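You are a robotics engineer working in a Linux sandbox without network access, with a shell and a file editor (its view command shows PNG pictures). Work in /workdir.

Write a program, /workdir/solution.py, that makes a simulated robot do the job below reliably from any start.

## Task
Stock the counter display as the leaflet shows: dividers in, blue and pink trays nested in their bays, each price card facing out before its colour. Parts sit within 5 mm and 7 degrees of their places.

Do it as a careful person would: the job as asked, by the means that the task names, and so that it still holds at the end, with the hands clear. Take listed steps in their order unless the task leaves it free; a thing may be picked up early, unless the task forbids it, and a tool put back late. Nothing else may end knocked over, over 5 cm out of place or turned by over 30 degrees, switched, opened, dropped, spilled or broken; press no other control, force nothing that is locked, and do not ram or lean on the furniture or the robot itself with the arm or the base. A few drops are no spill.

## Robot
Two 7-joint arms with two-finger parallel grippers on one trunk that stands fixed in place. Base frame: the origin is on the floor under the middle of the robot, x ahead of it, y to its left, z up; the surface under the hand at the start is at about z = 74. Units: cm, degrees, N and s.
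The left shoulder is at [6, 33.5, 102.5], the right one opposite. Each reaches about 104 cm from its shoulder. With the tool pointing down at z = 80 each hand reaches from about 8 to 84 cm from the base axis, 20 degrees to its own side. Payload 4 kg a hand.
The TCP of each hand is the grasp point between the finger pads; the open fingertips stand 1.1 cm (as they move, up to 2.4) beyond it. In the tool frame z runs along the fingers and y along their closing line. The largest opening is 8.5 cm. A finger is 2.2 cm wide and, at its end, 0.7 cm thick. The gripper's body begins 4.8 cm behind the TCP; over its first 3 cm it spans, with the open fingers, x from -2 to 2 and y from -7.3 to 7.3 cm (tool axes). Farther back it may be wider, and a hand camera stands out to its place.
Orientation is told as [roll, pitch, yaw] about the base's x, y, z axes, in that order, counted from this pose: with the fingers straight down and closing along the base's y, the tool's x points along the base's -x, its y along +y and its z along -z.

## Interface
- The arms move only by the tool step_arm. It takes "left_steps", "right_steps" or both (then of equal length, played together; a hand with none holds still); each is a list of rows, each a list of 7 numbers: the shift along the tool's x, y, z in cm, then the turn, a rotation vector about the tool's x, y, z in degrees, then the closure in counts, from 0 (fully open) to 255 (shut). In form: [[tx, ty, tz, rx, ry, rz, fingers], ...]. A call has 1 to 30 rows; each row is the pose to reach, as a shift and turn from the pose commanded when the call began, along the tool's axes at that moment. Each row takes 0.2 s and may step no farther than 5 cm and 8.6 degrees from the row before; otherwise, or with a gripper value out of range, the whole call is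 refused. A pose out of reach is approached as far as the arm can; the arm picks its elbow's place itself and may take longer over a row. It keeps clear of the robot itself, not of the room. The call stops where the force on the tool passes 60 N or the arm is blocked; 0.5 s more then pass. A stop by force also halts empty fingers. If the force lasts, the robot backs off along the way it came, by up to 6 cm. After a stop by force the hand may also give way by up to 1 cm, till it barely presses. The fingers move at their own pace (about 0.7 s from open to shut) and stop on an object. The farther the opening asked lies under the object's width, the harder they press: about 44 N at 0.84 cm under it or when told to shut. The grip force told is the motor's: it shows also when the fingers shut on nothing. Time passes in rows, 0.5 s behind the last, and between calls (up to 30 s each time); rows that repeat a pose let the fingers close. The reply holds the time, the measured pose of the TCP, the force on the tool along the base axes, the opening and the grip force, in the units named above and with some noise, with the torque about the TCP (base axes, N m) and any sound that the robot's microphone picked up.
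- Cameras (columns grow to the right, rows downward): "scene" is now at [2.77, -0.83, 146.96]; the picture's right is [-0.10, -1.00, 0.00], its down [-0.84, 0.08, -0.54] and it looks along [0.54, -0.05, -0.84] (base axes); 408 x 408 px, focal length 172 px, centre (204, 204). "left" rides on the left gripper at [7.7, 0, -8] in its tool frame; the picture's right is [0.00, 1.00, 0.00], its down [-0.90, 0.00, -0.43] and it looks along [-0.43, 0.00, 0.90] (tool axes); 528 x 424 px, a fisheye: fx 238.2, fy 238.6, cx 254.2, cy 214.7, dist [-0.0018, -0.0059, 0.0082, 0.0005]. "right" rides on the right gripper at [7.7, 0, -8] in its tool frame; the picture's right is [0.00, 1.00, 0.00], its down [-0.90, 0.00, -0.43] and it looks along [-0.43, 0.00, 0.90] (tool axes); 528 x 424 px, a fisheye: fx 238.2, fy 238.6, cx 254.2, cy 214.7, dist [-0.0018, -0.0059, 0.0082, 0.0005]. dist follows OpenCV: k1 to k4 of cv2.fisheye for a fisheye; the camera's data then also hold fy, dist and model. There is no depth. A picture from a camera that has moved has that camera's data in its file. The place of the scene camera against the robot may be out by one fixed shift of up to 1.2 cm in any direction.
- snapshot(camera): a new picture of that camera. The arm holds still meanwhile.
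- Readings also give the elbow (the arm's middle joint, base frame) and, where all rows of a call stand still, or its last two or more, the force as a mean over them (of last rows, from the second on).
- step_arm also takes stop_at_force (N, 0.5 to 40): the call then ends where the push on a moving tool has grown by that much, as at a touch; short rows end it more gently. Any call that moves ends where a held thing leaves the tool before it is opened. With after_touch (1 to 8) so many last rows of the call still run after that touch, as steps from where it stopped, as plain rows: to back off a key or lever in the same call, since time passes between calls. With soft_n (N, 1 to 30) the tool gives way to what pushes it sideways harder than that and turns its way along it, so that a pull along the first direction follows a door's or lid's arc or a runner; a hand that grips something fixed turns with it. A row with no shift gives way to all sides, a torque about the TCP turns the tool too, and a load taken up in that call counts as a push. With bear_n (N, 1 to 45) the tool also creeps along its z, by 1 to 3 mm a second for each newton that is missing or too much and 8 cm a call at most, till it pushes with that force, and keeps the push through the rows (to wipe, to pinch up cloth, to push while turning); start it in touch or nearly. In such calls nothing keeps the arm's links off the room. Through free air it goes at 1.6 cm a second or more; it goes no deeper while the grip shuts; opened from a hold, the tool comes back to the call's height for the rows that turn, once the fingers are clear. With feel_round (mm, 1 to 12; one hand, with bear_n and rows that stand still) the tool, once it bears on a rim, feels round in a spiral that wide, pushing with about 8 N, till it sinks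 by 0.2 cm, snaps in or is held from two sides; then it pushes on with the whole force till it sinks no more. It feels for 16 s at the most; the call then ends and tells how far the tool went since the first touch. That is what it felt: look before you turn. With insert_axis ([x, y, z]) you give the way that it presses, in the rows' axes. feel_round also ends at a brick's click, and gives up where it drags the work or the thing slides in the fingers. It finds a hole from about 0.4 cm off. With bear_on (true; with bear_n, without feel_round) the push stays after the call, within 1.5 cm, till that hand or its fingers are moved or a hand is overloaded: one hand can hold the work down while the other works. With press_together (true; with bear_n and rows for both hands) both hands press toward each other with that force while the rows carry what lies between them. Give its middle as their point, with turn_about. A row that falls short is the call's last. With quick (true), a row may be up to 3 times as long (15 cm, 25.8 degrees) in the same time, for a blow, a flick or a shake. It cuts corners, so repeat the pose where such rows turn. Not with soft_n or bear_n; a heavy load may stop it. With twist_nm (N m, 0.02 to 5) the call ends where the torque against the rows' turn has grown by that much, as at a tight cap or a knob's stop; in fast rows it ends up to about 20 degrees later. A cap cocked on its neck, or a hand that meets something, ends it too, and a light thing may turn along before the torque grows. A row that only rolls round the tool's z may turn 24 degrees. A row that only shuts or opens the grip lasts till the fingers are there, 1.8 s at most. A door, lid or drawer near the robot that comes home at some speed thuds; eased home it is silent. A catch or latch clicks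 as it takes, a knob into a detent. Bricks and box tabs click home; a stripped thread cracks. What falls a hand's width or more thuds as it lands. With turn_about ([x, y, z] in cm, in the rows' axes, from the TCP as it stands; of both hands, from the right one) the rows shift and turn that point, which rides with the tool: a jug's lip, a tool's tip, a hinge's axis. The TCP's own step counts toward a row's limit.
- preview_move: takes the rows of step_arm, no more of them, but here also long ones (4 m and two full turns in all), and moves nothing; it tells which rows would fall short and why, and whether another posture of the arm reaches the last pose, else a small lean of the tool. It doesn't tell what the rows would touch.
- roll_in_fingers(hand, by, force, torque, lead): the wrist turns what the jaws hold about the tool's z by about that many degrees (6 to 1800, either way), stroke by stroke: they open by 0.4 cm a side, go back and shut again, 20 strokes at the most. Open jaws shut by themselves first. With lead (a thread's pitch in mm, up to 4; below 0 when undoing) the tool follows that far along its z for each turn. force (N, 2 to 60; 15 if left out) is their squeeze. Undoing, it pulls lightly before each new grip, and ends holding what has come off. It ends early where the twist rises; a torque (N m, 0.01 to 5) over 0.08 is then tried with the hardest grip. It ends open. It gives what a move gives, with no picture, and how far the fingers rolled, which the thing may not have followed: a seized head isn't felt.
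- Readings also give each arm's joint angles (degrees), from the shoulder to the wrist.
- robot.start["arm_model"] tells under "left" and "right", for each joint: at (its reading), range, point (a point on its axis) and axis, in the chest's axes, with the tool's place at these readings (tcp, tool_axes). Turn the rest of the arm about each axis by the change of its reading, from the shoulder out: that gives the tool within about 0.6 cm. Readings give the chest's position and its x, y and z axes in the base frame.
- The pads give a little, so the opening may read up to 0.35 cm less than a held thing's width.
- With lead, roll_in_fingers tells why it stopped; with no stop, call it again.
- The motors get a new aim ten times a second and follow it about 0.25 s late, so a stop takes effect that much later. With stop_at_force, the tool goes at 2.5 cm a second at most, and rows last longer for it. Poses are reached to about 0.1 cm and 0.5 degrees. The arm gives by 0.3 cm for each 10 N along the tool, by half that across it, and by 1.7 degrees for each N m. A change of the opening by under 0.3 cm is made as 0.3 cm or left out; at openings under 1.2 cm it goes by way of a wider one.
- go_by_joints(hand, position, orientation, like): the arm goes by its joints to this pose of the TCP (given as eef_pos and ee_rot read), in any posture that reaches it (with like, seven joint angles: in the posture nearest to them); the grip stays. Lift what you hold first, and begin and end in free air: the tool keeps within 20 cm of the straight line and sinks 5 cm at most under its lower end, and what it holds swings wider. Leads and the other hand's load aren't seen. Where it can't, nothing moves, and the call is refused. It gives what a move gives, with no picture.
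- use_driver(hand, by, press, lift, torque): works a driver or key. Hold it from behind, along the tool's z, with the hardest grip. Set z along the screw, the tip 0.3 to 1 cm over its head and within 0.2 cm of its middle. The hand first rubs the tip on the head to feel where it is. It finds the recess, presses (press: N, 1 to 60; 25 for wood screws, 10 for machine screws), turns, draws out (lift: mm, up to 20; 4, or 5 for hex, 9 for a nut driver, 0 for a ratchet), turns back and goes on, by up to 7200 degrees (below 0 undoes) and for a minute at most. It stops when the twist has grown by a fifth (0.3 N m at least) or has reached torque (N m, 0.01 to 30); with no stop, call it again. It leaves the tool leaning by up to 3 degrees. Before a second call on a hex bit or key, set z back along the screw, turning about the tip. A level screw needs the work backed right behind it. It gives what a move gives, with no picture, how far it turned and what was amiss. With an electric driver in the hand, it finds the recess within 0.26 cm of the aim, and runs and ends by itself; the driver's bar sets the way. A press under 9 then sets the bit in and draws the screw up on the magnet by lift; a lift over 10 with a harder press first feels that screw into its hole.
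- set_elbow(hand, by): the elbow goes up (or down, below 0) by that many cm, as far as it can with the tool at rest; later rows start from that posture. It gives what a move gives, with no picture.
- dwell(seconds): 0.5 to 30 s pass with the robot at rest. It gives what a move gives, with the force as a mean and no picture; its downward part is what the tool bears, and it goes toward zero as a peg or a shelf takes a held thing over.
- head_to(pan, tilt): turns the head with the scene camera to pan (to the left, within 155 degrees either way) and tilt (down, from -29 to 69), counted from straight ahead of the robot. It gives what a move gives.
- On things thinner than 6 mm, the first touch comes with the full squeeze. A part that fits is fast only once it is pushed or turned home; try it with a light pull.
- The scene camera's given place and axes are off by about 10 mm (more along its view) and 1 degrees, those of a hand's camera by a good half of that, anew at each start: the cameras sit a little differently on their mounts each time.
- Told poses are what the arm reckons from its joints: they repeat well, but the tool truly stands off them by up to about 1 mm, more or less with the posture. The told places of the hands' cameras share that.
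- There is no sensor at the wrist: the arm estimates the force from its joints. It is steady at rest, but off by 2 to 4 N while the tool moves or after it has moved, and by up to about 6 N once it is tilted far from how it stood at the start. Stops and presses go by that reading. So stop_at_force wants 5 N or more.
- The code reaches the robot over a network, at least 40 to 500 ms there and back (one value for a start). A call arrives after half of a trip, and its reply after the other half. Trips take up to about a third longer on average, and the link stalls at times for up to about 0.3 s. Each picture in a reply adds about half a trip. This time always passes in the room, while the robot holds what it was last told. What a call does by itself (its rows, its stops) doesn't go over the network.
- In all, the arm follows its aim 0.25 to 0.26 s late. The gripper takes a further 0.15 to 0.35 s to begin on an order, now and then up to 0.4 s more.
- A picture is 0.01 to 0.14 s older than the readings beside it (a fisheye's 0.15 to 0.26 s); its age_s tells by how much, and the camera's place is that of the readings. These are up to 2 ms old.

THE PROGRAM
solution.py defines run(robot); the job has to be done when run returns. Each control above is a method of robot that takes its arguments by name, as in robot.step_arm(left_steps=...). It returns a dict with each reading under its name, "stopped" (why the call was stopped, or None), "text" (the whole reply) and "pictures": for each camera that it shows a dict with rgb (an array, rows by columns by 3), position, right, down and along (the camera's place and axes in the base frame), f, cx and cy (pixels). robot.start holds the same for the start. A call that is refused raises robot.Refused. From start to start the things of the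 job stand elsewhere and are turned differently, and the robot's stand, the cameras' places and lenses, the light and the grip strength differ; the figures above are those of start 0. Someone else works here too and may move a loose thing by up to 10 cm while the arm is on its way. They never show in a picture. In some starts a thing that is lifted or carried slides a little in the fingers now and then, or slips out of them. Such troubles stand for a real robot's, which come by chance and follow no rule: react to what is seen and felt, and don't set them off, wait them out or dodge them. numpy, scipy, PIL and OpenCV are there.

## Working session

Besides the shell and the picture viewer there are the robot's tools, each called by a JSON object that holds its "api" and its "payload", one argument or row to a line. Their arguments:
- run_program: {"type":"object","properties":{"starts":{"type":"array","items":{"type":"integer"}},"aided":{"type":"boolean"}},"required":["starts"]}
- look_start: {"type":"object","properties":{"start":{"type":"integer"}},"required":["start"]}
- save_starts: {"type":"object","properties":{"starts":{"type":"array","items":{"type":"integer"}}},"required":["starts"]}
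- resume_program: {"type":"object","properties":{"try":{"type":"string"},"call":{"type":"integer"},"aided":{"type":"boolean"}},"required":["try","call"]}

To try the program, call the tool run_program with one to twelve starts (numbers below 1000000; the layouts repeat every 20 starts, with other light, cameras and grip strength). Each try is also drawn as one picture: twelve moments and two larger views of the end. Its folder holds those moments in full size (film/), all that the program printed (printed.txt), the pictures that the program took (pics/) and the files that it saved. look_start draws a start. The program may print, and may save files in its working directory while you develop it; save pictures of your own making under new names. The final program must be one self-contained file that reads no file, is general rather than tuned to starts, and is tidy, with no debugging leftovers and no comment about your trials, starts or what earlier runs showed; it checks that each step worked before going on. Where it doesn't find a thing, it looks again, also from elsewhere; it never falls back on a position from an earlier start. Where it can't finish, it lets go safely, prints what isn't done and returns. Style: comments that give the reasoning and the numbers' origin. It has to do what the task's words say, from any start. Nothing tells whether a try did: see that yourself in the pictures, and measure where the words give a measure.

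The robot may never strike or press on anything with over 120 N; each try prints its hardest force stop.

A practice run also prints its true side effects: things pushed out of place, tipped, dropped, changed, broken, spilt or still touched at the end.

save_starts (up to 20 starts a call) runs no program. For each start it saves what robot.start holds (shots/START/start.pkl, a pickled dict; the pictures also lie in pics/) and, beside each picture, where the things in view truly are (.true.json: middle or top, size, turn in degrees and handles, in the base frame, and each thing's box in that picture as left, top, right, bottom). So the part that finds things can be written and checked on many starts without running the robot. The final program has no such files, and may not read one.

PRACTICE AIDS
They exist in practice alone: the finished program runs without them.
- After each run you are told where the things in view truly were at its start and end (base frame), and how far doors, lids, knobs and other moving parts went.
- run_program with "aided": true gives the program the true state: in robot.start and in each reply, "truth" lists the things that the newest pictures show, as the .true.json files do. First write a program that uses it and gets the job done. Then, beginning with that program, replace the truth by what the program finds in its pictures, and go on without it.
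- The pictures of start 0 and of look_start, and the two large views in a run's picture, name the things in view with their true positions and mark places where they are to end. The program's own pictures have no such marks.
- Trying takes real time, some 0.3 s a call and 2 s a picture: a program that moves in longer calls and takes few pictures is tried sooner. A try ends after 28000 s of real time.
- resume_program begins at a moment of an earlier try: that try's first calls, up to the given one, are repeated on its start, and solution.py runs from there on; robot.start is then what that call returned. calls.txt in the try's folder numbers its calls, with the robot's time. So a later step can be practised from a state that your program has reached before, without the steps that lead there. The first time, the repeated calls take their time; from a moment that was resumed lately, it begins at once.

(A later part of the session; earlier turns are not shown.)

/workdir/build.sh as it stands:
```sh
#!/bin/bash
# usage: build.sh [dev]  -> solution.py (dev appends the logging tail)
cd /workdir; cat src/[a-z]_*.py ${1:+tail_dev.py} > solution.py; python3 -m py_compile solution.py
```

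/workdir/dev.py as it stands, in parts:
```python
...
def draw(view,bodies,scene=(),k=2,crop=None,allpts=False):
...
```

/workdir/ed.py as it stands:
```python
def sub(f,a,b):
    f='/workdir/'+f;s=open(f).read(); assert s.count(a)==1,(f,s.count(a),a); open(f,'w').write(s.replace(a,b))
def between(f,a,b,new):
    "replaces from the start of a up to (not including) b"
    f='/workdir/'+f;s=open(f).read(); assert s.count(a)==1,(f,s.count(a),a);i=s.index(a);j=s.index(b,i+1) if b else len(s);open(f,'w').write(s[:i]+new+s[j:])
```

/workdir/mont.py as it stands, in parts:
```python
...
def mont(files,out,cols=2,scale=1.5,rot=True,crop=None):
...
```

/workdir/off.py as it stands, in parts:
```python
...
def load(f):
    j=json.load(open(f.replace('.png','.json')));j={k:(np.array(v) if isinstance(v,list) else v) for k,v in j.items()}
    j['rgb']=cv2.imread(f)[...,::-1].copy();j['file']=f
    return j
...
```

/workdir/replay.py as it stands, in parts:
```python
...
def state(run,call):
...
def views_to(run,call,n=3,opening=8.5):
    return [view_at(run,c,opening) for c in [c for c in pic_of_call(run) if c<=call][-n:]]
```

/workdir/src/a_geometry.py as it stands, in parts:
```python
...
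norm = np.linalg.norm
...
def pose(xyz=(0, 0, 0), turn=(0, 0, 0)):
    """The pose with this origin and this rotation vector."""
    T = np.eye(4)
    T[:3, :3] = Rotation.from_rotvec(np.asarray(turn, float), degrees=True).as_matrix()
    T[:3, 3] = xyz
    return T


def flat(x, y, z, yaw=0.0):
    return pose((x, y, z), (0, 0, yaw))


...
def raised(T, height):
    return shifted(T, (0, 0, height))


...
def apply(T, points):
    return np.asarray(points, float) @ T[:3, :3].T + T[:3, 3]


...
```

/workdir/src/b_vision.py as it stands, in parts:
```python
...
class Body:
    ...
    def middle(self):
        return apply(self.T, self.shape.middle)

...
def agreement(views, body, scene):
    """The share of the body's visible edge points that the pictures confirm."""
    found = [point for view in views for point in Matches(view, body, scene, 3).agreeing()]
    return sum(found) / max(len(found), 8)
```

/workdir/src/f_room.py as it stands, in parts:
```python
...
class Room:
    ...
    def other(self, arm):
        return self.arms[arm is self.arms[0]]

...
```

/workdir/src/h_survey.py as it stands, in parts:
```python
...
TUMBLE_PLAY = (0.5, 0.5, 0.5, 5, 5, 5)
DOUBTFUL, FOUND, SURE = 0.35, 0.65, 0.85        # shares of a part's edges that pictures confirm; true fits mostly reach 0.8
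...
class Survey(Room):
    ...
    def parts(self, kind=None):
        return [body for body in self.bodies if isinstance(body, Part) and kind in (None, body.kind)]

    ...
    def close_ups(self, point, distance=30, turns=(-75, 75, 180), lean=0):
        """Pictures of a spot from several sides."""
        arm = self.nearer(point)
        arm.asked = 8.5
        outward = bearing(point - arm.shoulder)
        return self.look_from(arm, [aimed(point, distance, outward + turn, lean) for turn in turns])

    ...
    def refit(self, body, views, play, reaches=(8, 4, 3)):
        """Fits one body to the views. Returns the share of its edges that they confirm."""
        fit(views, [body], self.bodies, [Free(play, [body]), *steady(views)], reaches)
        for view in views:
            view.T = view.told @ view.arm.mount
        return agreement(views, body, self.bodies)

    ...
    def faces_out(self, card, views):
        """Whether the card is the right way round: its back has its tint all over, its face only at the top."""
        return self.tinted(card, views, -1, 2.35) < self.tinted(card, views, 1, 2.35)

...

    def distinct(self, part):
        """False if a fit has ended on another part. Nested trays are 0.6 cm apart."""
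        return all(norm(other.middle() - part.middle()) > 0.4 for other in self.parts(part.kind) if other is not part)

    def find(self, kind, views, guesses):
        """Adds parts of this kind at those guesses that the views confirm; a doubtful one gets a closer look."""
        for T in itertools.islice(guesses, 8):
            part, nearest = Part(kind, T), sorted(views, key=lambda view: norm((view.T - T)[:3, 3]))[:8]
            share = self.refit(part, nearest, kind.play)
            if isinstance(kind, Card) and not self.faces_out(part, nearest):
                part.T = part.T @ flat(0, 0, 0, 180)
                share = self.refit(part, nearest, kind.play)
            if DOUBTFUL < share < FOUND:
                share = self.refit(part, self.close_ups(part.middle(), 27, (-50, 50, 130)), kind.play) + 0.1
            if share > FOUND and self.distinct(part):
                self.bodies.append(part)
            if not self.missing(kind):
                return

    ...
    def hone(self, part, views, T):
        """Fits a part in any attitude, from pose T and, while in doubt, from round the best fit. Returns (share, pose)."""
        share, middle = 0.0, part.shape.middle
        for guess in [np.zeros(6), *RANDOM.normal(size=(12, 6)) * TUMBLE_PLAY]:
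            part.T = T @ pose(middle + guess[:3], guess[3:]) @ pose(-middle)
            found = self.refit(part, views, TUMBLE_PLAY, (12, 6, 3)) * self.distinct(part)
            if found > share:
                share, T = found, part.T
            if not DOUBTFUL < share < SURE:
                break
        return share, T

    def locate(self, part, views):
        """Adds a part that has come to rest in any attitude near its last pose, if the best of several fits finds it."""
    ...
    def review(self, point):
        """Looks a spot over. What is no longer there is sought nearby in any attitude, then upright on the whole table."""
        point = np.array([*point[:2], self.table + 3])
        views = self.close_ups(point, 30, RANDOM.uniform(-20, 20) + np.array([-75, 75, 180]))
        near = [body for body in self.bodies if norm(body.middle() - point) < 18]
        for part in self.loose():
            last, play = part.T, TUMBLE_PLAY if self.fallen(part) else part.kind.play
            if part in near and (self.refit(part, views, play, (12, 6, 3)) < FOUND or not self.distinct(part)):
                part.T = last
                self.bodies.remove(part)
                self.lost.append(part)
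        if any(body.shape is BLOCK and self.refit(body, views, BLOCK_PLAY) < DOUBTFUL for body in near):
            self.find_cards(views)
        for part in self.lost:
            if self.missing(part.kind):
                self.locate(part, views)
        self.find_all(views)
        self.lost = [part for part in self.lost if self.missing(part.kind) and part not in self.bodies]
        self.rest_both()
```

```bash
cd /workdir; python3 - <<'E'
from ed import *
between('src/h_survey.py','    def distinct(self, part):','    def find(self, kind','''    def sunk(self, part):
        return max(0.0, self.table - apply(part.T, part.shape.outline)[:, 2].min())

    def confirm(self, part, views, play, reaches=(12, 6, 3)):
        """Like refit, but halves the share if the fit has ended on another part (nested trays are 0.6 cm apart) or
        within the table, which would hide the edges that do not agree."""
        share = self.refit(part, views, play, reaches)
        nearest = min((norm(other.middle() - part.middle()) for other in self.parts(part.kind) if other is not part), default=1)
        return share if nearest > 0.4 and self.sunk(part) < 0.35 else share / 2

''')
sub('src/h_survey.py',"""            share = self.refit(part, nearest, kind.play)
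            if isinstance(kind, Card) and not self.faces_out(part, nearest):
                part.T = part.T @ flat(0, 0, 0, 180)
                share = self.refit(part, nearest, kind.play)
            if DOUBTFUL < share < FOUND:
                share = self.refit(part, self.close_ups(part.middle(), 27, (-50, 50, 130)), kind.play) + 0.1
            if share > FOUND and self.distinct(part):
""","""            share = self.confirm(part, nearest, kind.play)
            if isinstance(kind, Card) and not self.faces_out(part, nearest):
                part.T = part.T @ flat(0, 0, 0, 180)
                share = self.confirm(part, nearest, kind.play)
            if DOUBTFUL < share < FOUND:
                share = self.confirm(part, self.close_ups(part.middle(), 27, (-50, 50, 130)), kind.play) + 0.1
            if share > FOUND:
""")
sub('src/h_survey.py',"""            found = self.refit(part, views, TUMBLE_PLAY, (12, 6, 3)) * self.distinct(part)
""","""            part.T = raised(part.T, self.sunk(part))
            found = self.confirm(part, views, TUMBLE_PLAY)
""")
sub('src/h_survey.py',"(self.refit(part, views, play, (12, 6, 3)) < FOUND or not self.distinct(part))","self.confirm(part, views, play) < FOUND")
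sub('src/h_survey.py',"def confirm(self, part, views, play, reaches=(12, 6, 3)):","def confirm(self, part, views, play, reaches=(8, 4, 3)):")
sub('src/h_survey.py',"self.confirm(part, views, TUMBLE_PLAY)","self.confirm(part, views, TUMBLE_PLAY, (12, 6, 3))")
sub('src/h_survey.py',"self.confirm(part, views, play) <","self.confirm(part, views, play, (12, 6, 3)) <")
E
cat > t55.py <<'E'
from replay import *
for run,sc,call in (('026_start210',407,422),('023_start218',609,622),('023_start218',609,732),('023_start218',457,469)):
  for k in range(4):
    job=state(run,sc);part=job.part;job.bodies.remove(part);part.T=raised(part.T,job.table+.8-part.T[2,3]);V=views_to(run,call);job.close_ups=lambda *a:[];t=time.time()
    job.locate(part,V);print(run,part in job.bodies,part.middle(),part.T[2,:3],part.T[:3,2],round(agreement(V,part,job.bodies),2),round(time.time()-t))
E
python3 t55.py
```

```text
026_start210 True [38.631 -5.622 74.229] [-1.    -0.013  0.023] [ 0.633 -0.774  0.023] 0.99 2
026_start210 True [38.631 -5.622 74.229] [-1.    -0.013  0.022] [ 0.633 -0.774  0.022] 0.99 2
026_start210 True [38.631 -5.622 74.228] [-1.    -0.013  0.022] [ 0.633 -0.774  0.022] 0.99 2
026_start210 True [38.631 -5.622 74.229] [-1.    -0.013  0.022] [ 0.633 -0.774  0.022] 0.99 2
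023_start218 True [ 52.937 -18.455  77.731] [-0.022  0.412  0.911] [ 0.017 -0.412  0.911] 0.92 7
023_start218 True [ 52.933 -18.458  77.73 ] [-0.023  0.41   0.912] [ 0.019 -0.41   0.912] 0.92 7
023_start218 True [ 52.938 -18.453  77.737] [-0.021  0.414  0.91 ] [ 0.017 -0.414  0.91 ] 0.92 4
023_start218 True [ 52.938 -18.455  77.737] [-0.022  0.413  0.911] [ 0.017 -0.413  0.911] 0.92 7
023_start218 True [ 52.93  -18.415  77.704] [-0.017  0.403  0.915] [ 0.013 -0.403  0.915] 0.95 9
023_start218 True [ 52.93  -18.417  77.703] [-0.017  0.404  0.915] [ 0.013 -0.404  0.915] 0.95 7
023_start218 True [ 52.935 -18.417  77.705] [-0.017  0.401  0.916] [ 0.014 -0.401  0.916] 0.95 7
023_start218 True [ 52.934 -18.424  77.734] [-0.023  0.409  0.912] [ 0.019 -0.41   0.912] 0.93 7
023_start218 True [ 57.863 -42.606  74.11 ] [ 1.    -0.007  0.001] [-0.938  0.345  0.001] 1.0 2
023_start218 True [ 57.863 -42.606  74.109] [ 1.    -0.008  0.   ] [-0.938  0.345  0.   ] 1.0 2
023_start218 True [ 57.864 -42.606  74.11 ] [ 1.    -0.007 -0.   ] [-0.938  0.345 -0.   ] 1.0 2
023_start218 True [ 57.863 -42.606  74.109] [ 1.    -0.008  0.   ] [-0.938  0.345  0.   ] 1.0 3
```

```bash
cd /workdir; python3 mkexp.py - 0 '[("divider",2,0.5),("divider",2,0.8),("blue tray",2,0.6),("pink tray",2,0.85)]' 12; cat lg.sh
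```

```text
#!/bin/bash
# usage: lg.sh RUN [extra filter] -> condensed logs
for d in runs/$1_*; do echo "== $d"; grep -v -E "preview|not workable|as much as|shift True|refit|faces_out|calibrate|overview${2:+|$2}" $d/log.txt | cut -c1-${W:-200}; done
```

{"api": "run_program", "payload": {
  "starts": [205,217]
}}

```text
start 205: the program ran to its end; ended at 1030 s after 473 calls; force stops 0; side effects: none; picture: runs/027_start205/film.png
truly, at the start (base frame, cm): shelf divider middle [29.2, -0.1, 76.5], turned 91.0 degrees; shelf divider middle [33.3, 0.5, 76.5], turned -94.0 degrees; shelf divider middle [38.6, 5.1, 76.5], turned -83.0 degrees; snack tray middle [65.1, 27.0, 75.9], turned -89.0 degrees; snack tray middle [43.4, -43.8, 75.9], turned 97.0 degrees; snack tray middle [37.2, 51.1, 75.9], turned -21.0 degrees; snack tray middle [61.3, -21.0, 75.9], turned -89.0 degrees; snack tray middle [40.5, 27.7, 75.9], turned 86.0 degrees; snack tray middle [43.4, -19.3, 75.9], turned 84.0 degrees; snack tray middle [72.0, 42.5, 75.9], turned 172.0 degrees; price card middle [71.0, -33.3, 77.1], turned -66.0 degrees; price card middle [66.5, -35.4, 77.1], turned -66.0 degrees; counter display middle [52.7, 3.0, 79.0], turned -90.0 degrees; leaflet middle [81.7, -5.9, 87.3], turned -92.0 degrees; ticket block middle [68.8, -34.3, 75.0], turned -66.0 degrees
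truly, at the end (base frame, cm): shelf divider middle [48.5, -35.1, 74.5], turned 172.0 degrees; shelf divider middle [52.3, -13.7, 77.7], turned -164.0 degrees; shelf divider middle [38.6, 5.1, 76.5], turned -83.0 degrees; snack tray middle [65.1, 27.0, 75.9], turned -89.0 degrees; snack tray middle [43.4, -43.8, 75.9], turned 97.0 degrees; snack tray middle [37.2, 51.1, 75.9], turned -21.0 degrees; snack tray middle [61.6, -21.4, 75.9], turned -86.0 degrees; snack tray middle [40.5, 27.7, 75.9], turned 86.0 degrees; snack tray middle [43.5, -19.7, 75.9], turned 84.0 degrees; snack tray middle [72.0, 42.5, 75.9], turned 172.0 degrees; price card middle [71.0, -33.3, 77.1], turned -66.0 degrees; price card middle [66.5, -35.4, 77.1], turned -66.0 degrees
the divider slipped out of the fingers; looking again
the divider slipped out of the fingers; looking again
the divider is not seen where it should be; looking again
the divider is not seen where it should be; looking again
the divider is not seen where it should be; looking again
the divider slipped out of the fingers; looking again
the fingers missed the divider; looking again
Stopping: no divider could be put in
Not done: divider, divider, divider, blue tray, pink tray, blue tray, pink tray, blue tray, pink tray, blue tray, blue card, pink card

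start 217: the program ran to its end; ended at 1166 s after 528 calls; force stops 0; side effects: none; picture: runs/027_start217/film.png
truly, at the start (base frame, cm): shelf divider middle [23.5, -1.6, 76.5], turned -90.0 degrees; shelf divider middle [30.4, -9.5, 76.5], turned -107.0 degrees; shelf divider middle [23.8, 20.3, 76.5], turned 101.0 degrees; snack tray middle [59.5, 20.6, 75.9], turned -78.0 degrees; snack tray middle [39.6, -53.8, 75.9], turned 164.0 degrees; snack tray middle [38.8, 35.7, 75.9], turned 159.0 degrees; snack tray middle [54.8, -31.2, 75.9], turned -87.0 degrees; snack tray middle [36.7, 17.4, 75.9], turned -93.0 degrees; snack tray middle [36.0, -30.8, 75.9], turned -103.0 degrees; snack tray middle [63.8, 39.0, 75.9], turned -15.0 degrees; price card middle [56.3, -46.3, 77.1], turned -128.0 degrees; price card middle [52.3, -43.2, 77.1], turned -128.0 degrees; counter display middle [47.7, -7.0, 79.0], turned -90.0 degrees; leaflet middle [77.4, -19.0, 87.3], turned -93.0 degrees
truly, at the end (base frame, cm): shelf divider middle [48.0, -19.7, 78.7], turned 0.0 degrees; shelf divider middle [46.2, -24.2, 76.3], turned -180.0 degrees; shelf divider middle [48.1, -7.0, 78.7], turned 0.0 degrees; snack tray middle [59.5, 20.6, 75.9], turned -78.0 degrees; snack tray middle [39.6, -53.8, 75.9], turned 164.0 degrees; snack tray middle [38.8, 35.7, 75.9], turned 159.0 degrees; snack tray middle [54.8, -31.4, 75.9], turned -87.0 degrees; snack tray middle [36.7, 17.4, 75.9], turned -93.0 degrees; snack tray middle [35.8, -31.2, 75.9], turned -102.0 degrees; snack tray middle [63.8, 39.0, 75.9], turned -15.0 degrees; price card middle [56.3, -46.3, 77.1], turned -128.0 degrees; price card middle [52.3, -43.2, 77.1], turned -128.0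 degrees; ticket block middle [54.3, -44.8, 75.0], turned -128.0 degrees
the divider slipped out of the fingers; looking again
the divider slipped out of the fingers; looking again
the divider is not where it was; looking again
no divider can be taken; looking again
no divider can be taken; looking again
no divider can be taken; looking again
no divider can be taken; looking again
no divider can be taken; looking again
no divider can be taken; looking again
Stopping: no divider could be put in
Not done: divider, blue tray, pink tray, blue tray, pink tray, blue tray, pink tray, blue tray, blue card, pink card
```

```bash
cd /workdir; grep -v -E "preview|not workable|as much as|refit|faces_out|calibrate" runs/027_start205/log.txt | cut -c1-190
```

```text
  0     0  overview ((30, 16, 90), (55, 42, 35), (62, 30, 160), (32, 45, 180))
 79   150  choose (divider[29.14 -0.05 74.   -0.06 -0.06 91.11], right, 0, place[  0.  -12.8   2.2], 5.27)
 86   168    shift True off [ 0.    0.02  0.04 -0.1   0.   -0.  ] z 7.04 open 0.29 j [  70.   28.   21.  112.  -14.   43. -129.]
 89   173    !! INJECTED drop [] time: 172.9 | left_eef_pos: [30.03, 48.06, 108.07] | left_ee_rot: [-0.2, 0.1, 119.8] | left_contact_force: [-0.8, 1.3, 0.9] | left_mean force: [-0.61, 1.27, 
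 89   173  carry_out RAISED Trouble('the divider slipped out of the fingers')
 89   173  recover place[  0.  -12.8   2.2]
 89   173    free_hand
 93   193    review [45.71 -7.63 76.49]
104   214      located divider [41.15 -9.31 77.34] up [ 0.23  0.92 -0.32] 
118   223  choose (divider[32.9   0.58 74.    0.06  0.08 83.43], right, 25, place[  0.  -12.8   2.2], 4.29)
125   252    shift True off [-0.05  0.03  0.01  0.   -0.1   0.  ] z 7.01 open 0.29 j [ 42.  31. -13. 106.   9.  44.  24.]
128   258    !! INJECTED drop [] time: 258.1 | left_eef_pos: [30.03, 48.06, 108.07] | left_ee_rot: [-0.2, 0.1, 119.8] | left_contact_force: [-0.6, 0.5, 1.3] | left_mean force: [-0.47, 0.62, 
128   258  carry_out RAISED Trouble('the divider slipped out of the fingers')
128   258  recover place[  0.  -12.8   2.2]
128   258    free_hand
132   277    review [52.92 -9.76 78.69]
156   336      located divider [ 52.23 -13.88  77.66] up [-0.06 -0.99  0.13] 
156   336      located divider [38.73 -9.1  76.71] up [ 0.24  0.96 -0.17] 
160   360  choose (divider[ 39.05  -6.66  77.14  98.16 -18.58   4.72], left, 50, place[-3.  42.   0.9], 5.12)
166   375    shift True off [ 0.01 -0.01 -0.   -0.02 -0.15 -0.28] z 6.99 open 0.31 j [ 47.  43. -23.  92.  40.  56.  99.]
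169   382    shift True off [ 0.02  0.09 -0.05 -0.2  -0.07  0.3 ] z 7.09 open 0.29 j [-20.  32.  -5. 106.   4.  41. 102.]
170   382    held: [ 0.  0.  0.  0.  0. -0.] D [-0.  0. -0.  0.] share 0.00/0.00 fits 25  
170   382  carry_out RAISED Trouble('the divider is not seen where it should be')
170   382  recover place[  0.  -12.8   2.2]
170   382    free_hand
171   386      shift True off [ 0.01 -0.   -0.    0.    0.    0.  ] z 7.09 open 0.29 j [-20.  32.  -5. 106.   4.  41. 102.]
174   394      shift True off [ 0.13  0.07 -0.01 -0.15  0.23  0.16] z 7.10 open 0.29 j [ 48.  43. -22.  92.  40.  55.  98.]
175   395      shift True off [-0.   -0.07 -0.06 -0.15  0.23  0.16] z 4.74 open 0.29 j [ 48.  45. -21.  93.  42.  52.  96.]
176   398      shift True off [ 0.05  0.13 -0.06  0.05  0.21  0.06] z 3.20 open 0.29 j [ 49.  46. -20.  93.  43.  51.  95.]
181   410    review [38.75 -9.07 76.76]
205   435  choose (divider[ 39.    -7.18  76.94  88.56 -20.45   4.68], left, 51, place[-3.  42.   0.9], 5.04)
211   464    shift True off [-0.04  0.07 -0.   -0.   -0.   -0.1 ] z 7.05 open 0.31 j [ 60.  36.   2. 102.  21.  34. -65.]
214   472    shift True off [-0.    0.1  -0.01  0.1  -0.17  0.2 ] z 7.10 open 0.29 j [ -2.  33.  20. 107. -16.  43. -59.]
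215   472    held: [0. 0. 0. 0. 0. 0.] D [-0.  0. -0.  0.] share 0.37/0.12 fits 25  
215   472  carry_out RAISED Trouble('the divider is not seen where it should be')
215   472  recover place[  0.  -12.8   2.2]
215   472    free_hand
216   477      shift True off [ 0.  0.  0.  0. -0.  0.] z 7.10 open 0.29 j [ -2.  33.  20. 107. -16.  43. -59.]
219   484      shift True off [ 0.12 -0.02  0.02 -0.13 -0.09  0.2 ] z 7.02 open 0.29 j [ 60.  36.   2. 102.  22.  33. -66.]
220   486      shift True off [ 0.07  0.    0.04 -0.13 -0.09  0.2 ] z 4.62 open 0.29 j [ 61.  38.   3. 103.  23.  30. -67.]
221   489      shift True off [ 0.02  0.14 -0.02 -0.02  0.29  0.1 ] z 2.98 open 0.29 j [ 62.  40.   4. 104.  23.  28. -68.]
225   499    review [38.62 -9.7  76.93]
235   519      located divider [ 38.47 -10.24  76.87] up [0.28 0.96 0.03] 
249   531  choose (divider[ 38.91  -7.78  76.79  85.84 -20.2    5.15], right, 50, place[  6.  -54.    0.9], 5.10)
255   560    shift True off [ 0.   -0.02  0.03 -0.03 -0.09 -0.1 ] z 6.98 open 0.31 j [ 46.  28.  -5. 120.  36.  30.  89.]
259   575    shift True off [ 0.05 -0.01  0.02 -0.1   0.03 -0.  ] z 6.98 open 0.29 j [ 10.  53.  56.  86. -46.  66. -80.]
260   575    held: [-0.  0.  0. -0. -0. -0.] D [-0.  0. -0.  0.] share 0.61/0.00 fits 25  
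260   575  carry_out RAISED Trouble('the divider is not seen where it should be')
260   575  recover place[  0.  -12.8   2.2]
260   575    free_hand
261   580      shift True off [-0.   -0.01 -0.   -0.   -0.   -0.  ] z 6.99 open 0.29 j [ 10.  53.  56.  86. -46.  66. -80.]
265   595      shift True off [ 0.03  0.02 -0.    0.16  0.2  -0.19] z 7.03 open 0.29 j [ 45.  28.  -6. 120.  37.  31.  89.]
266   597      shift True off [ 0.04 -0.05 -0.02  0.16  0.2  -0.19] z 4.47 open 0.29 j [ 47.  31.  -3. 121.  40.  26.  84.]
267   600      shift True off [ 0.05  0.13 -0.07  0.04 -0.19  0.09] z 2.90 open 0.29 j [ 49.  34.  -1. 122.  43.  23.  81.]
271   610    review [ 38.41 -10.11  76.96]
295   634  choose (divider[ 38.76  -8.11  76.72  85.76 -17.76   7.61], right, 51, place[  6.  -54.    0.9], 4.95)
301   662    shift True off [-0.   -0.02 -0.01 -0.    0.   -0.1 ] z 6.98 open 0.31 j [ 61.  28.  16. 121.  17.  26. -69.]
303   666    !! stopped in row 12 (right hand): the held thing left the tool; the commanded pose is now th [] time: 665.9 | left_eef_pos: [30.06, 47.94, 108.11] | left_ee_rot: [0.0, -0.3, 11
303   666  carry_out RAISED Trouble('the divider slipped out of the fingers')
303   666  recover place[  0.  -12.8   2.2]
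303   666    free_hand
305   670    review [ 49.78 -34.87  82.89]
329   730      NOT located divider [ 49.78 -34.87  82.89] up [0.12 0.99 0.02] 
342   768      overview ((45, 10, 200), (68, 18, 120), (45, 55, 90), (28, 32, 40))
409   905      overview ((30, 16, 90), (55, 42, 35), (62, 30, 160), (32, 45, 180))
464  1009  choose (divider[ 53.1  -16.41  77.78 -88.24 -12.95  18.04], right, 56, place[  6.  -54.    0.9], 6.94)
469  1021  carry_out RAISED Trouble('the fingers missed the divider')
469  1021  free_hand
473  1029  cpu 160.721529952
```

View /workdir/runs/027_start205/film.png

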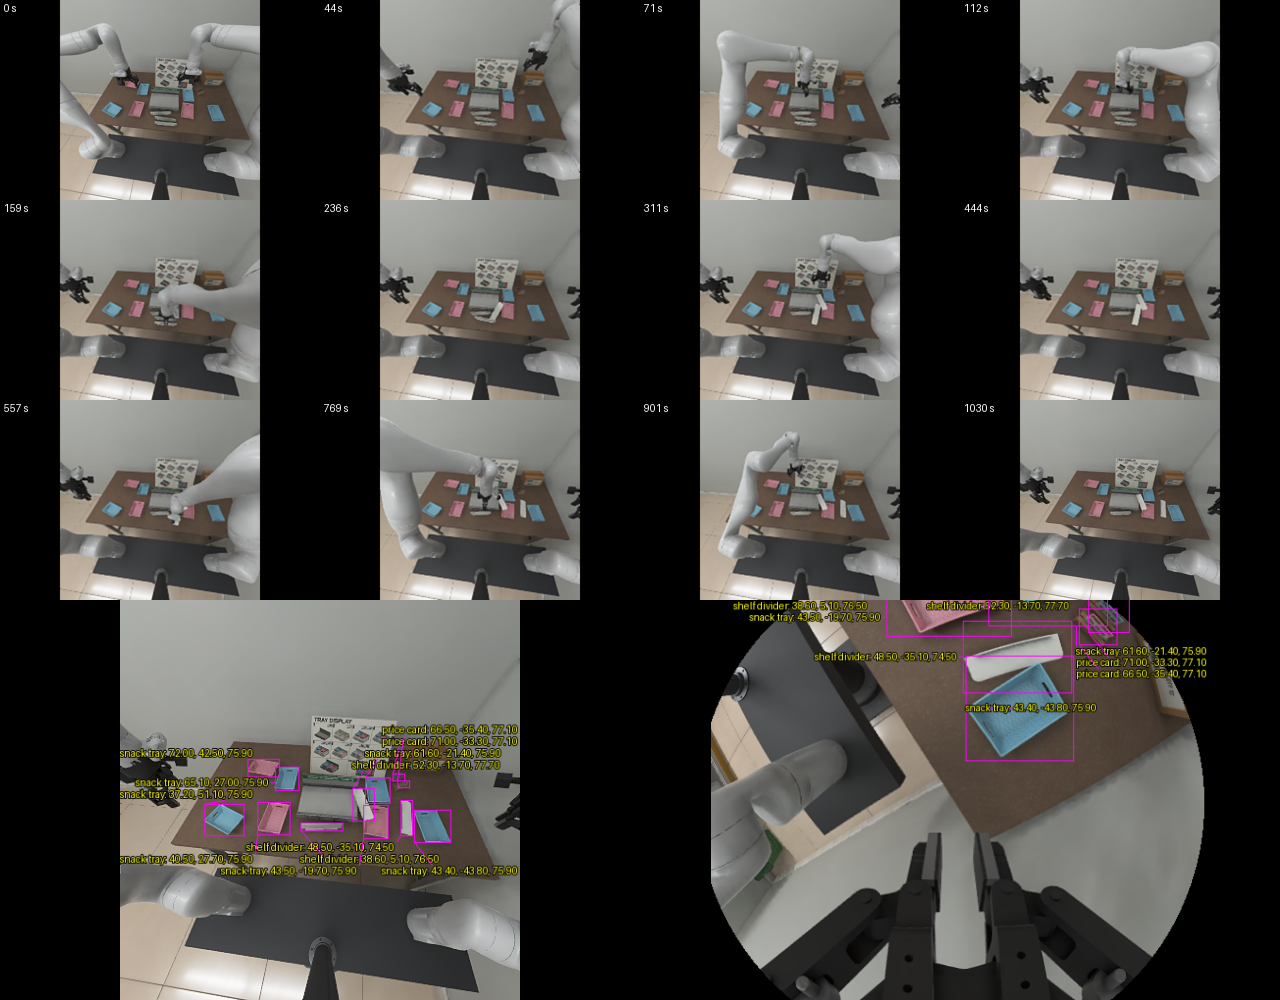

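```bash
cd /workdir; awk '$1>=305 && $1<=345' runs/027_start205/log.txt | grep refit | cut -c1-120 | awk '{k=$0; sub(/.*share /,"",k); printf "%s:%s%s ", $1, substr($4,1,3), k}' ; echo;  grep -v -E "preview|not workable|as much as|refit|faces_out|calibrate" runs/027_start217/log.txt | cut -c1-170 | head -60
cat > t56.py <<'E'
from replay import *
ims=[]
for run,sc,call in (('027_start205',303,317),('027_start205',303,329)):
    S=pickle.load(open(f'runs/{run}/states.pkl','rb'));k=min(c for c in S if c>call);job=state(run,k)
    ims+=[draw(v,[p for p in job.parts() if p.name=='divider'],job.bodies,k=1) for v in views_to(run,call)]
run='027_start217';S=pickle.load(open(f'runs/{run}/states.pkl','rb'));k=list(S)[-2];job=state(run,k)
ims+=[draw(v,[p for p in job.parts() if p.name=='divider'],job.bodies,k=1) for v in views_to(run,k)]
mont(ims,'v/a.png',cols=3,scale=1.1)
E
python3 t56.py
```

```text
317:blu0.92  317:blu0.98  317:pin0.93  317:pin1.00  317:div0.08  317:div0.55  317:div0.59  317:div0.59  317:div0.61  317:div0.66  317:div0.52  317:div0.55  317:div0.71  317:div0.58  317:div0.69  317:div0.56  317:div0.55  317:div0.66  317:div0.29  317:div0.11  317:div0.58  317:div0.74  317:div0.62  317:div0.64  317:div0.70  317:div0.41  317:div0.72  317:div0.58  317:div0.74  317:div0.73  317:div0.66  317:div0.58  317:div0.41  317:div0.78  317:div0.09  317:div0.55  317:div0.59  317:div0.57  317:div0.59  317:div0.68  317:div0.58  317:div0.60  317:div0.60  317:div0.59  317:div0.52  317:div0.60  317:div0.58  317:div0.59  317:div0.30  317:div0.08  329:div0.53  329:div0.54  329:div0.55  329:div0.54  329:div0.52  329:div0.53  329:div0.54  329:div0.53  329:div0.47  329:div0.53  329:div0.54  329:div0.54  329:div0.53  329:div0.24  329:div0.84  342:div1.00  342:div0.26  342:div0.26  342:div0.06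  342:div0.15  342:div0.26  342:div0.33  
  0     0  overview ((30, 16, 90), (55, 42, 35), (62, 30, 160), (32, 45, 180))
 80   147  choose (divider[23.34 -1.59 74.09 -0.1  -0.12 89.57], right, 25, place[  0.  -12.8   2.2], 3.83)
 87   163    shift True off [ 0.03  0.04 -0.02  0.    0.    0.  ] z 6.98 open 0.27 j [ 29.  30. -43. 118.  30.  43.  -2.]
 90   169    !! INJECTED drop [] time: 168.6 | left_eef_pos: [30.01, 44.0, 108.01] | left_ee_rot: [0.1, 0.0, 120.0] | left_contact_force: [-1.2, 1.6, 1.7] | left_mean for
 90   169  carry_out RAISED Trouble('the divider slipped out of the fingers')
 90   169  recover place[  0.  -12.8   2.2]
 90   169    free_hand
 95   188    review [ 40.53 -15.78  76.54]
116   247      NOT located divider [30.28 -9.45 76.56] up [ 0. -0.  1.] 
128   290      NOT located divider [ 40.53 -15.78  76.54] up [-0.    0.01  1.  ] 
152   349      overview ((45, 10, 200), (68, 18, 120), (45, 55, 90), (28, 32, 40))
213   467      overview ((30, 16, 90), (55, 42, 35), (62, 30, 160), (32, 45, 180))
244   518  choose (divider[29.57 -9.24 74.05  0.05  0.02 74.1 ], right, 25, place[  0.  -12.8   2.2], 4.26)
251   532    shift True off [-0.06  0.02  0.   -0.1  -0.1   0.  ] z 7.00 open 0.27 j [ 39.  21.  -7. 123.   4.  36.  25.]
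254   538    !! INJECTED drop [] time: 538.2 | left_eef_pos: [29.97, 43.96, 108.02] | left_ee_rot: [0.2, -0.1, 119.9] | left_contact_force: [-0.1, 1.2, 1.4] | left_mean f
254   538  carry_out RAISED Trouble('the divider slipped out of the fingers')
254   538  recover place[  0.  -12.8   2.2]
254   538    free_hand
258   556    review [ 47.91 -19.78  78.73]
268   575      located divider [ 32.73 -10.47  74.84] up [-0.02  0.99 -0.13] 
272   606  choose (divider[ 35.12 -11.14  75.16  66.78 -86.17 -76.94], left, 50, place[-20.    0.    0.9], 6.56)
278   621    shift True off [-0.01 -0.01 -0.04  0.   -0.    0.  ] z 7.00 open 0.27 j [  71.   40.   18.   93.   -8.   44. -127.]
281   629    shift True off [-0.03 -0.01  0.01  0.1   0.21 -0.11] z 7.00 open 0.27 j [ 42.  38. -32. 103.  27.  47.   2.]
282   629    held: [-0.1   0.    0.19 -0.   -0.57  0.  ] D [ 0.04  0.08  0.02 -0.07] share 0.56/0.66 fits 25  
283   638    shift True off [ 0.01 -0.05  0.01 -0.2  -0.32  0.06] z 2.87 open 0.27 j [ 42.  42. -30. 103.  30.  42.   3.]
284   638    held: [ 0.03  0.03 -0.09 -0.03  0.08  0.06] D [-0.   -0.04  0.03  0.02] share 0.56/0.70 fits 25  
284   638    short 0.0
285   645    shift True off [-0.03 -0.06  0.01 -0.18 -0.09  0.08] z 2.49 open 0.27 j [ 42.  43. -29. 103.  30.  41.   2.]
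286   648    shift True off [ 0.    0.07  0.03 -0.18 -0.1   0.28] z 0.87 open 0.27 j [ 43.  45. -28. 103.  31.  40.   2.]
288   652    review [30.47 -6.92 74.92]
301   678      located divider [30.3  -6.85 74.52] up [ 0.    1.   -0.07] 
304   686  choose stroke (divider[27.8  -6.84 74.7  72.58 72.06 67.05], left, [27.01 -6.83 77.91], [25.51 -6.82 77.91]) yaw 180 -> 180
311   709  pushed [25.84 -6.77 87.33] [ 64.  28.  -8. 106.  19.  44. -84.]
311   709  review [27.37 -6.83 76.54]
327   739  choose (divider[ 27.61  -6.72  74.05  -0.01   0.01 -90.46], right, 0, place[  0.  -12.8   2.2], 4.15)
334   754    shift True off [ 0.02 -0.02  0.01  0.    0.   -0.  ] z 7.00 open 0.27 j [ 42.  22. -11. 122.   7.  36.  32.]
340   768    shift True off [-0.04 -0.04  0.05  0.11  0.   -0.04] z 7.09 open 0.27 j [ 28.  29.  14. 109. -10.  44. -10.]
342   768    held: [-0.09  0.02 -0.1  -0.   -0.31  0.01] D [-0.03 -0.05 -0.03 -0.01] share 0.90/0.86 fits 1  
343   772    shift True off [ 0.07  0.03 -0.04  0.22  0.09 -0.04] z 4.17 open 0.27 j [ 27.  34.  14. 107. -12.  41.  -7.]
345   772    held: [ 0.05 -0.01  0.08  0.01 -0.24 -0.01] D [ 0.05  0.02  0.04 -0.  ] share 0.72/0.84 fits 1  
345   772    short 0.0
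346   774    shift True off [ 0.01 -0.02 -0.01  0.21 -0.16 -0.04] z 3.84 open 0.27 j [ 27.  34.  14. 106. -12.  40.  -7.]
347   777    shift True off [ 0.01 -0.01  0.15 -0.09 -0.36  0.07] z 2.25 open 0.27 j [ 26.  36.  13. 107. -12.  38.  -6.]
351   781      seated: [ 0.03 -0.06 -0.02 -0.07 -0.24  0.07] D [-0.02  0.03 -0.04 -0.01] share 0.21/0.88 fits 25  est [ -0.   -12.77   2.22]
351   781    filled [0.03 0.26]
356   808  choose (divider[ 23.75  20.2   74.03   0.05   0.04 101.15], right, 25, place[0.  0.  2.2], 5.77)
363   821    shift True off [-0.04  0.03  0.02  0.   -0.   -0.  ] z 7.02 open 0.27 j [ 64.  45. -13.  77.  10.  60.  22.]
369   836    shift True off [ 0.06  0.02  0.02  0.08 -0.3   0.28] z 7.03 open 0.27 j [ 42.  34.  14.  98. -10.  49. -24.]
371   836    held: [-0.02  0.   -0.08  0.   -0.25  0.  ] D [-0.   -0.05 -0.01  0.07] share 0.90/0.90 fits 1  
372   839    shift True off [-0.01  0.01  0.02  0.09 -0.05  0.21] z 4.23 open 0.27 j [ 40.  39.  13.  96. -11.  46. -22.]
374   839    held: [-0.19  0.02  0.15 -0.09  1.89  0.01] D [-0.02 -0.04  0.04 -0.05] share 0.73/0.81 fits 8  
374   839    short 0.0
375   846    shift True off [-0.06  0.02 -0.04  0.    0.06 -0.16] z 3.81 open 0.27 j [ 39.  40.  12.  93. -12.  49. -22.]
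376   849    shift True off [ 0.05  0.03  0.18  0.   -0.54 -0.16] z 2.28 open 0.27 j [ 39.  42.  12.  94. -12.  46. -22.]
380   853      seated: [ 0.03  0.09 -0.    0.1   0.24 -0.07] D [-0.01  0.05 -0.04  0.03] share 0.98/0.83 fits 1  est [0.04 0.04 2.23]
380   853    filled [0.07 0.28]
385   863  choose (divider[ 23.56  20.57  74.06  -0.06  -0.05 100.66], right, 25, place[ 0.  12.8  2.2], 4.73)
388   868  carry_out RAISED Trouble('the divider is not where it was')
388   868  recover place[ 0.  12.8  2.2]
388   868    free_hand
```

View /workdir/v/a.png

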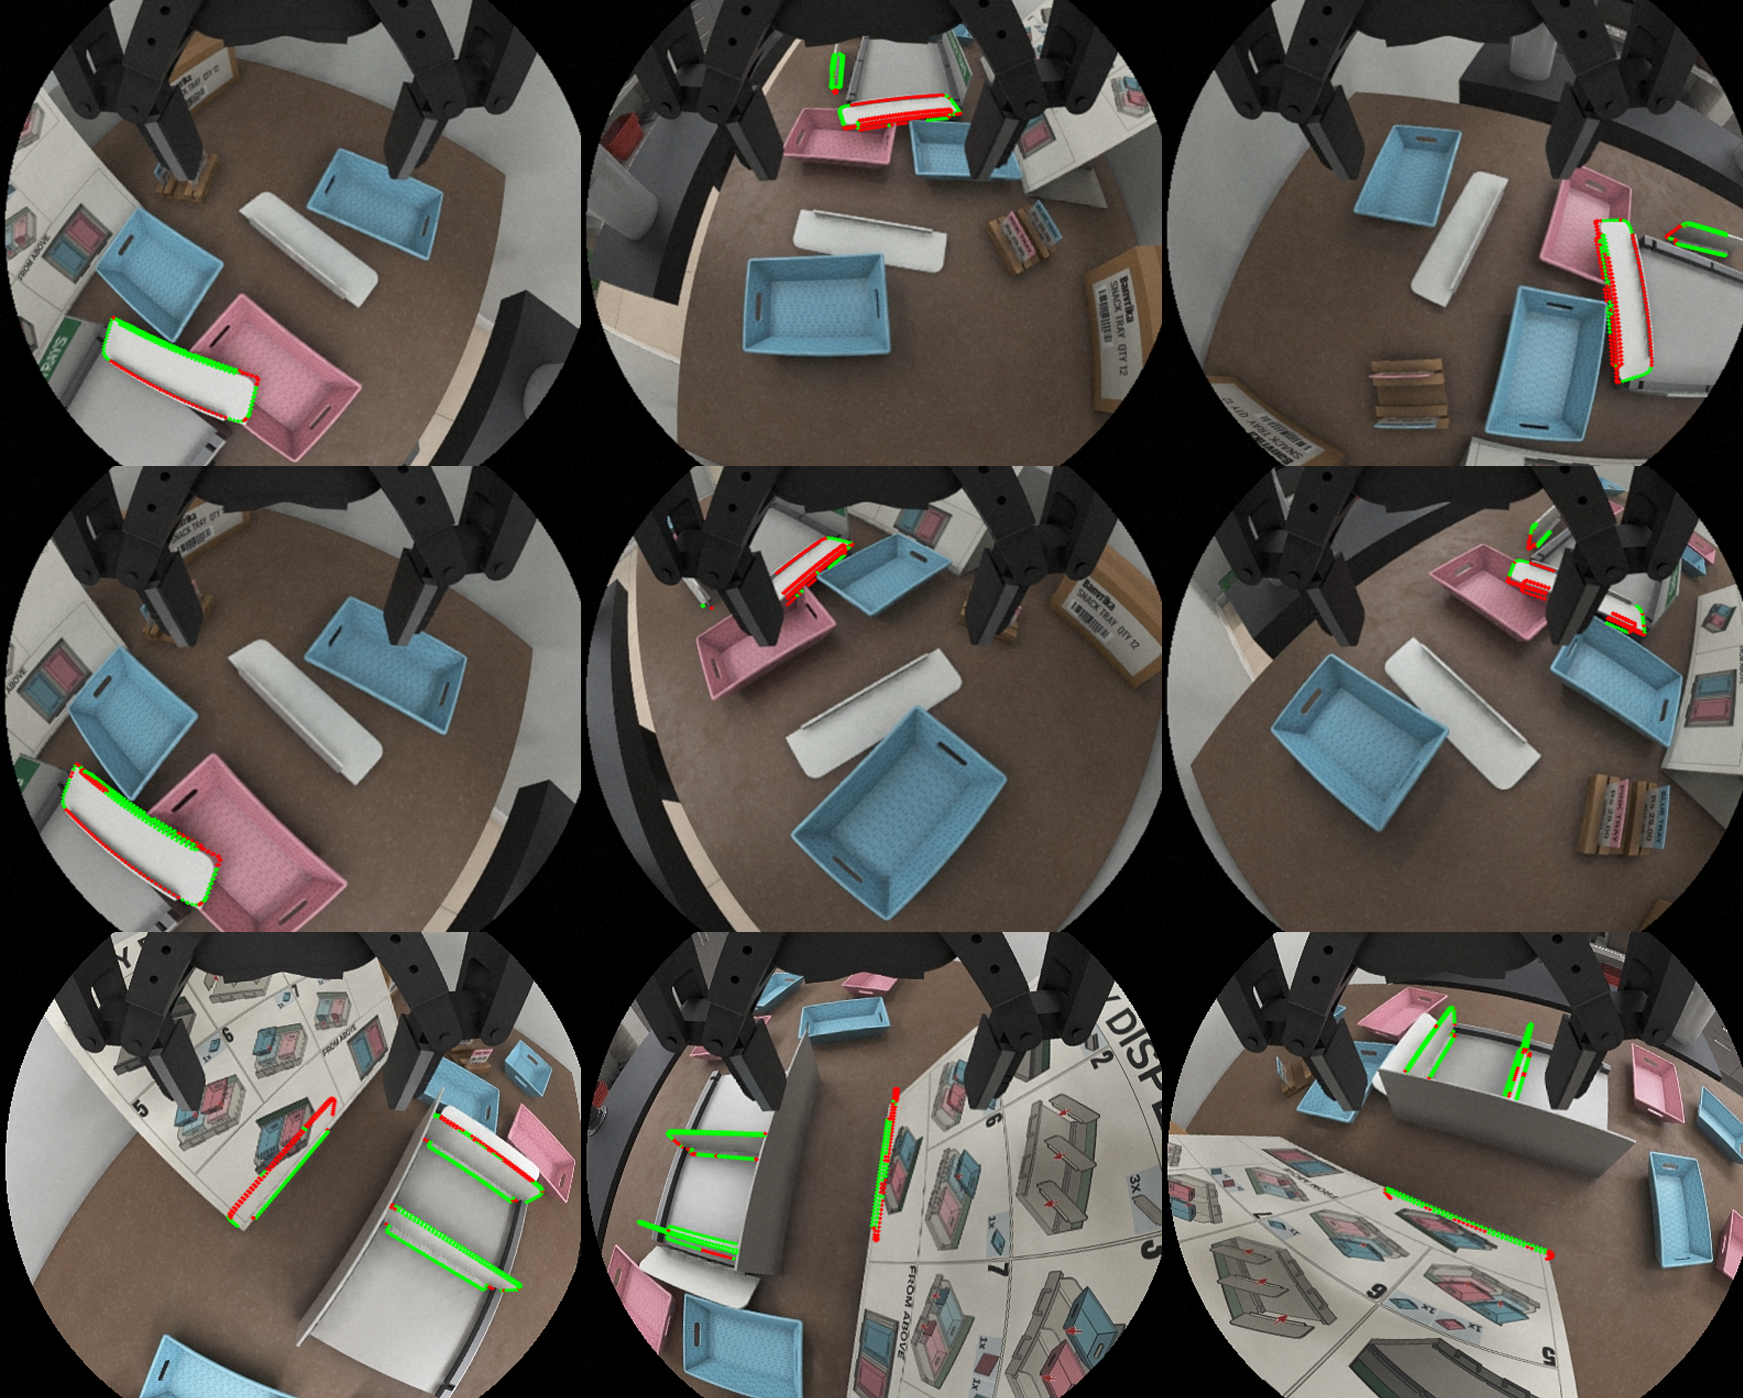

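```bash
cd /workdir; cat > t57.py <<'E'
from replay import *
run='027_start205';job=state(run,303);part=job.part;V=views_to(run,317)+views_to(run,329);ims=[]
best=[]
for yaw in (172,-8):
  for s in (1,-1):
    part.T=flat(48.5,-35.1,74.5,yaw)@pose(turn=(s*98,0,0))@pose(-part.shape.middle)
    sh=job.refit(part,V,TUMBLE_PLAY,(12,6,3));print(yaw,s,round(sh,2),part.middle(),part.T[2,:3],job.sunk(part),[round(agreement([v],part,job.bodies),2) for v in V]);best.append((sh,part.T))
part.T=max(best,key=lambda x:x[0])[1];job.refit(part,V,TUMBLE_PLAY)
for v in V[3:]: ims.append(draw(v,[],k=3,crop=(part.middle(),290)))
for v in V[3:]: ims.append(draw(v,[part],job.bodies,k=3,crop=(part.middle(),290)))
mont(ims,'v/a.png',cols=3,scale=1)
E
python3 t57.py
```

```text
172 1 0.65 [ 48.457 -35.153  73.882] [ 0.001  1.    -0.006] 1.000180625685374 [np.float64(0.87), np.float64(0.55), np.float64(0.65), np.float64(0.72), np.float64(0.58), np.float64(0.55)]
172 -1 0.97 [ 48.477 -35.045  74.501] [ 0.003 -0.997 -0.081] 0.2178334550793295 [np.float64(0.99), np.float64(0.98), np.float64(1.0), np.float64(0.92), np.float64(0.99), np.float64(0.95)]
-8 1 0.97 [ 48.477 -35.045  74.501] [-0.003  0.997 -0.081] 0.2178299066409295 [np.float64(0.99), np.float64(0.98), np.float64(1.0), np.float64(0.92), np.float64(0.99), np.float64(0.95)]
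-8 -1 0.65 [ 48.469 -35.155  73.884] [-0.001 -1.    -0.007] 0.9961288479297536 [np.float64(0.87), np.float64(0.55), np.float64(0.64), np.float64(0.71), np.float64(0.59), np.float64(0.55)]
```

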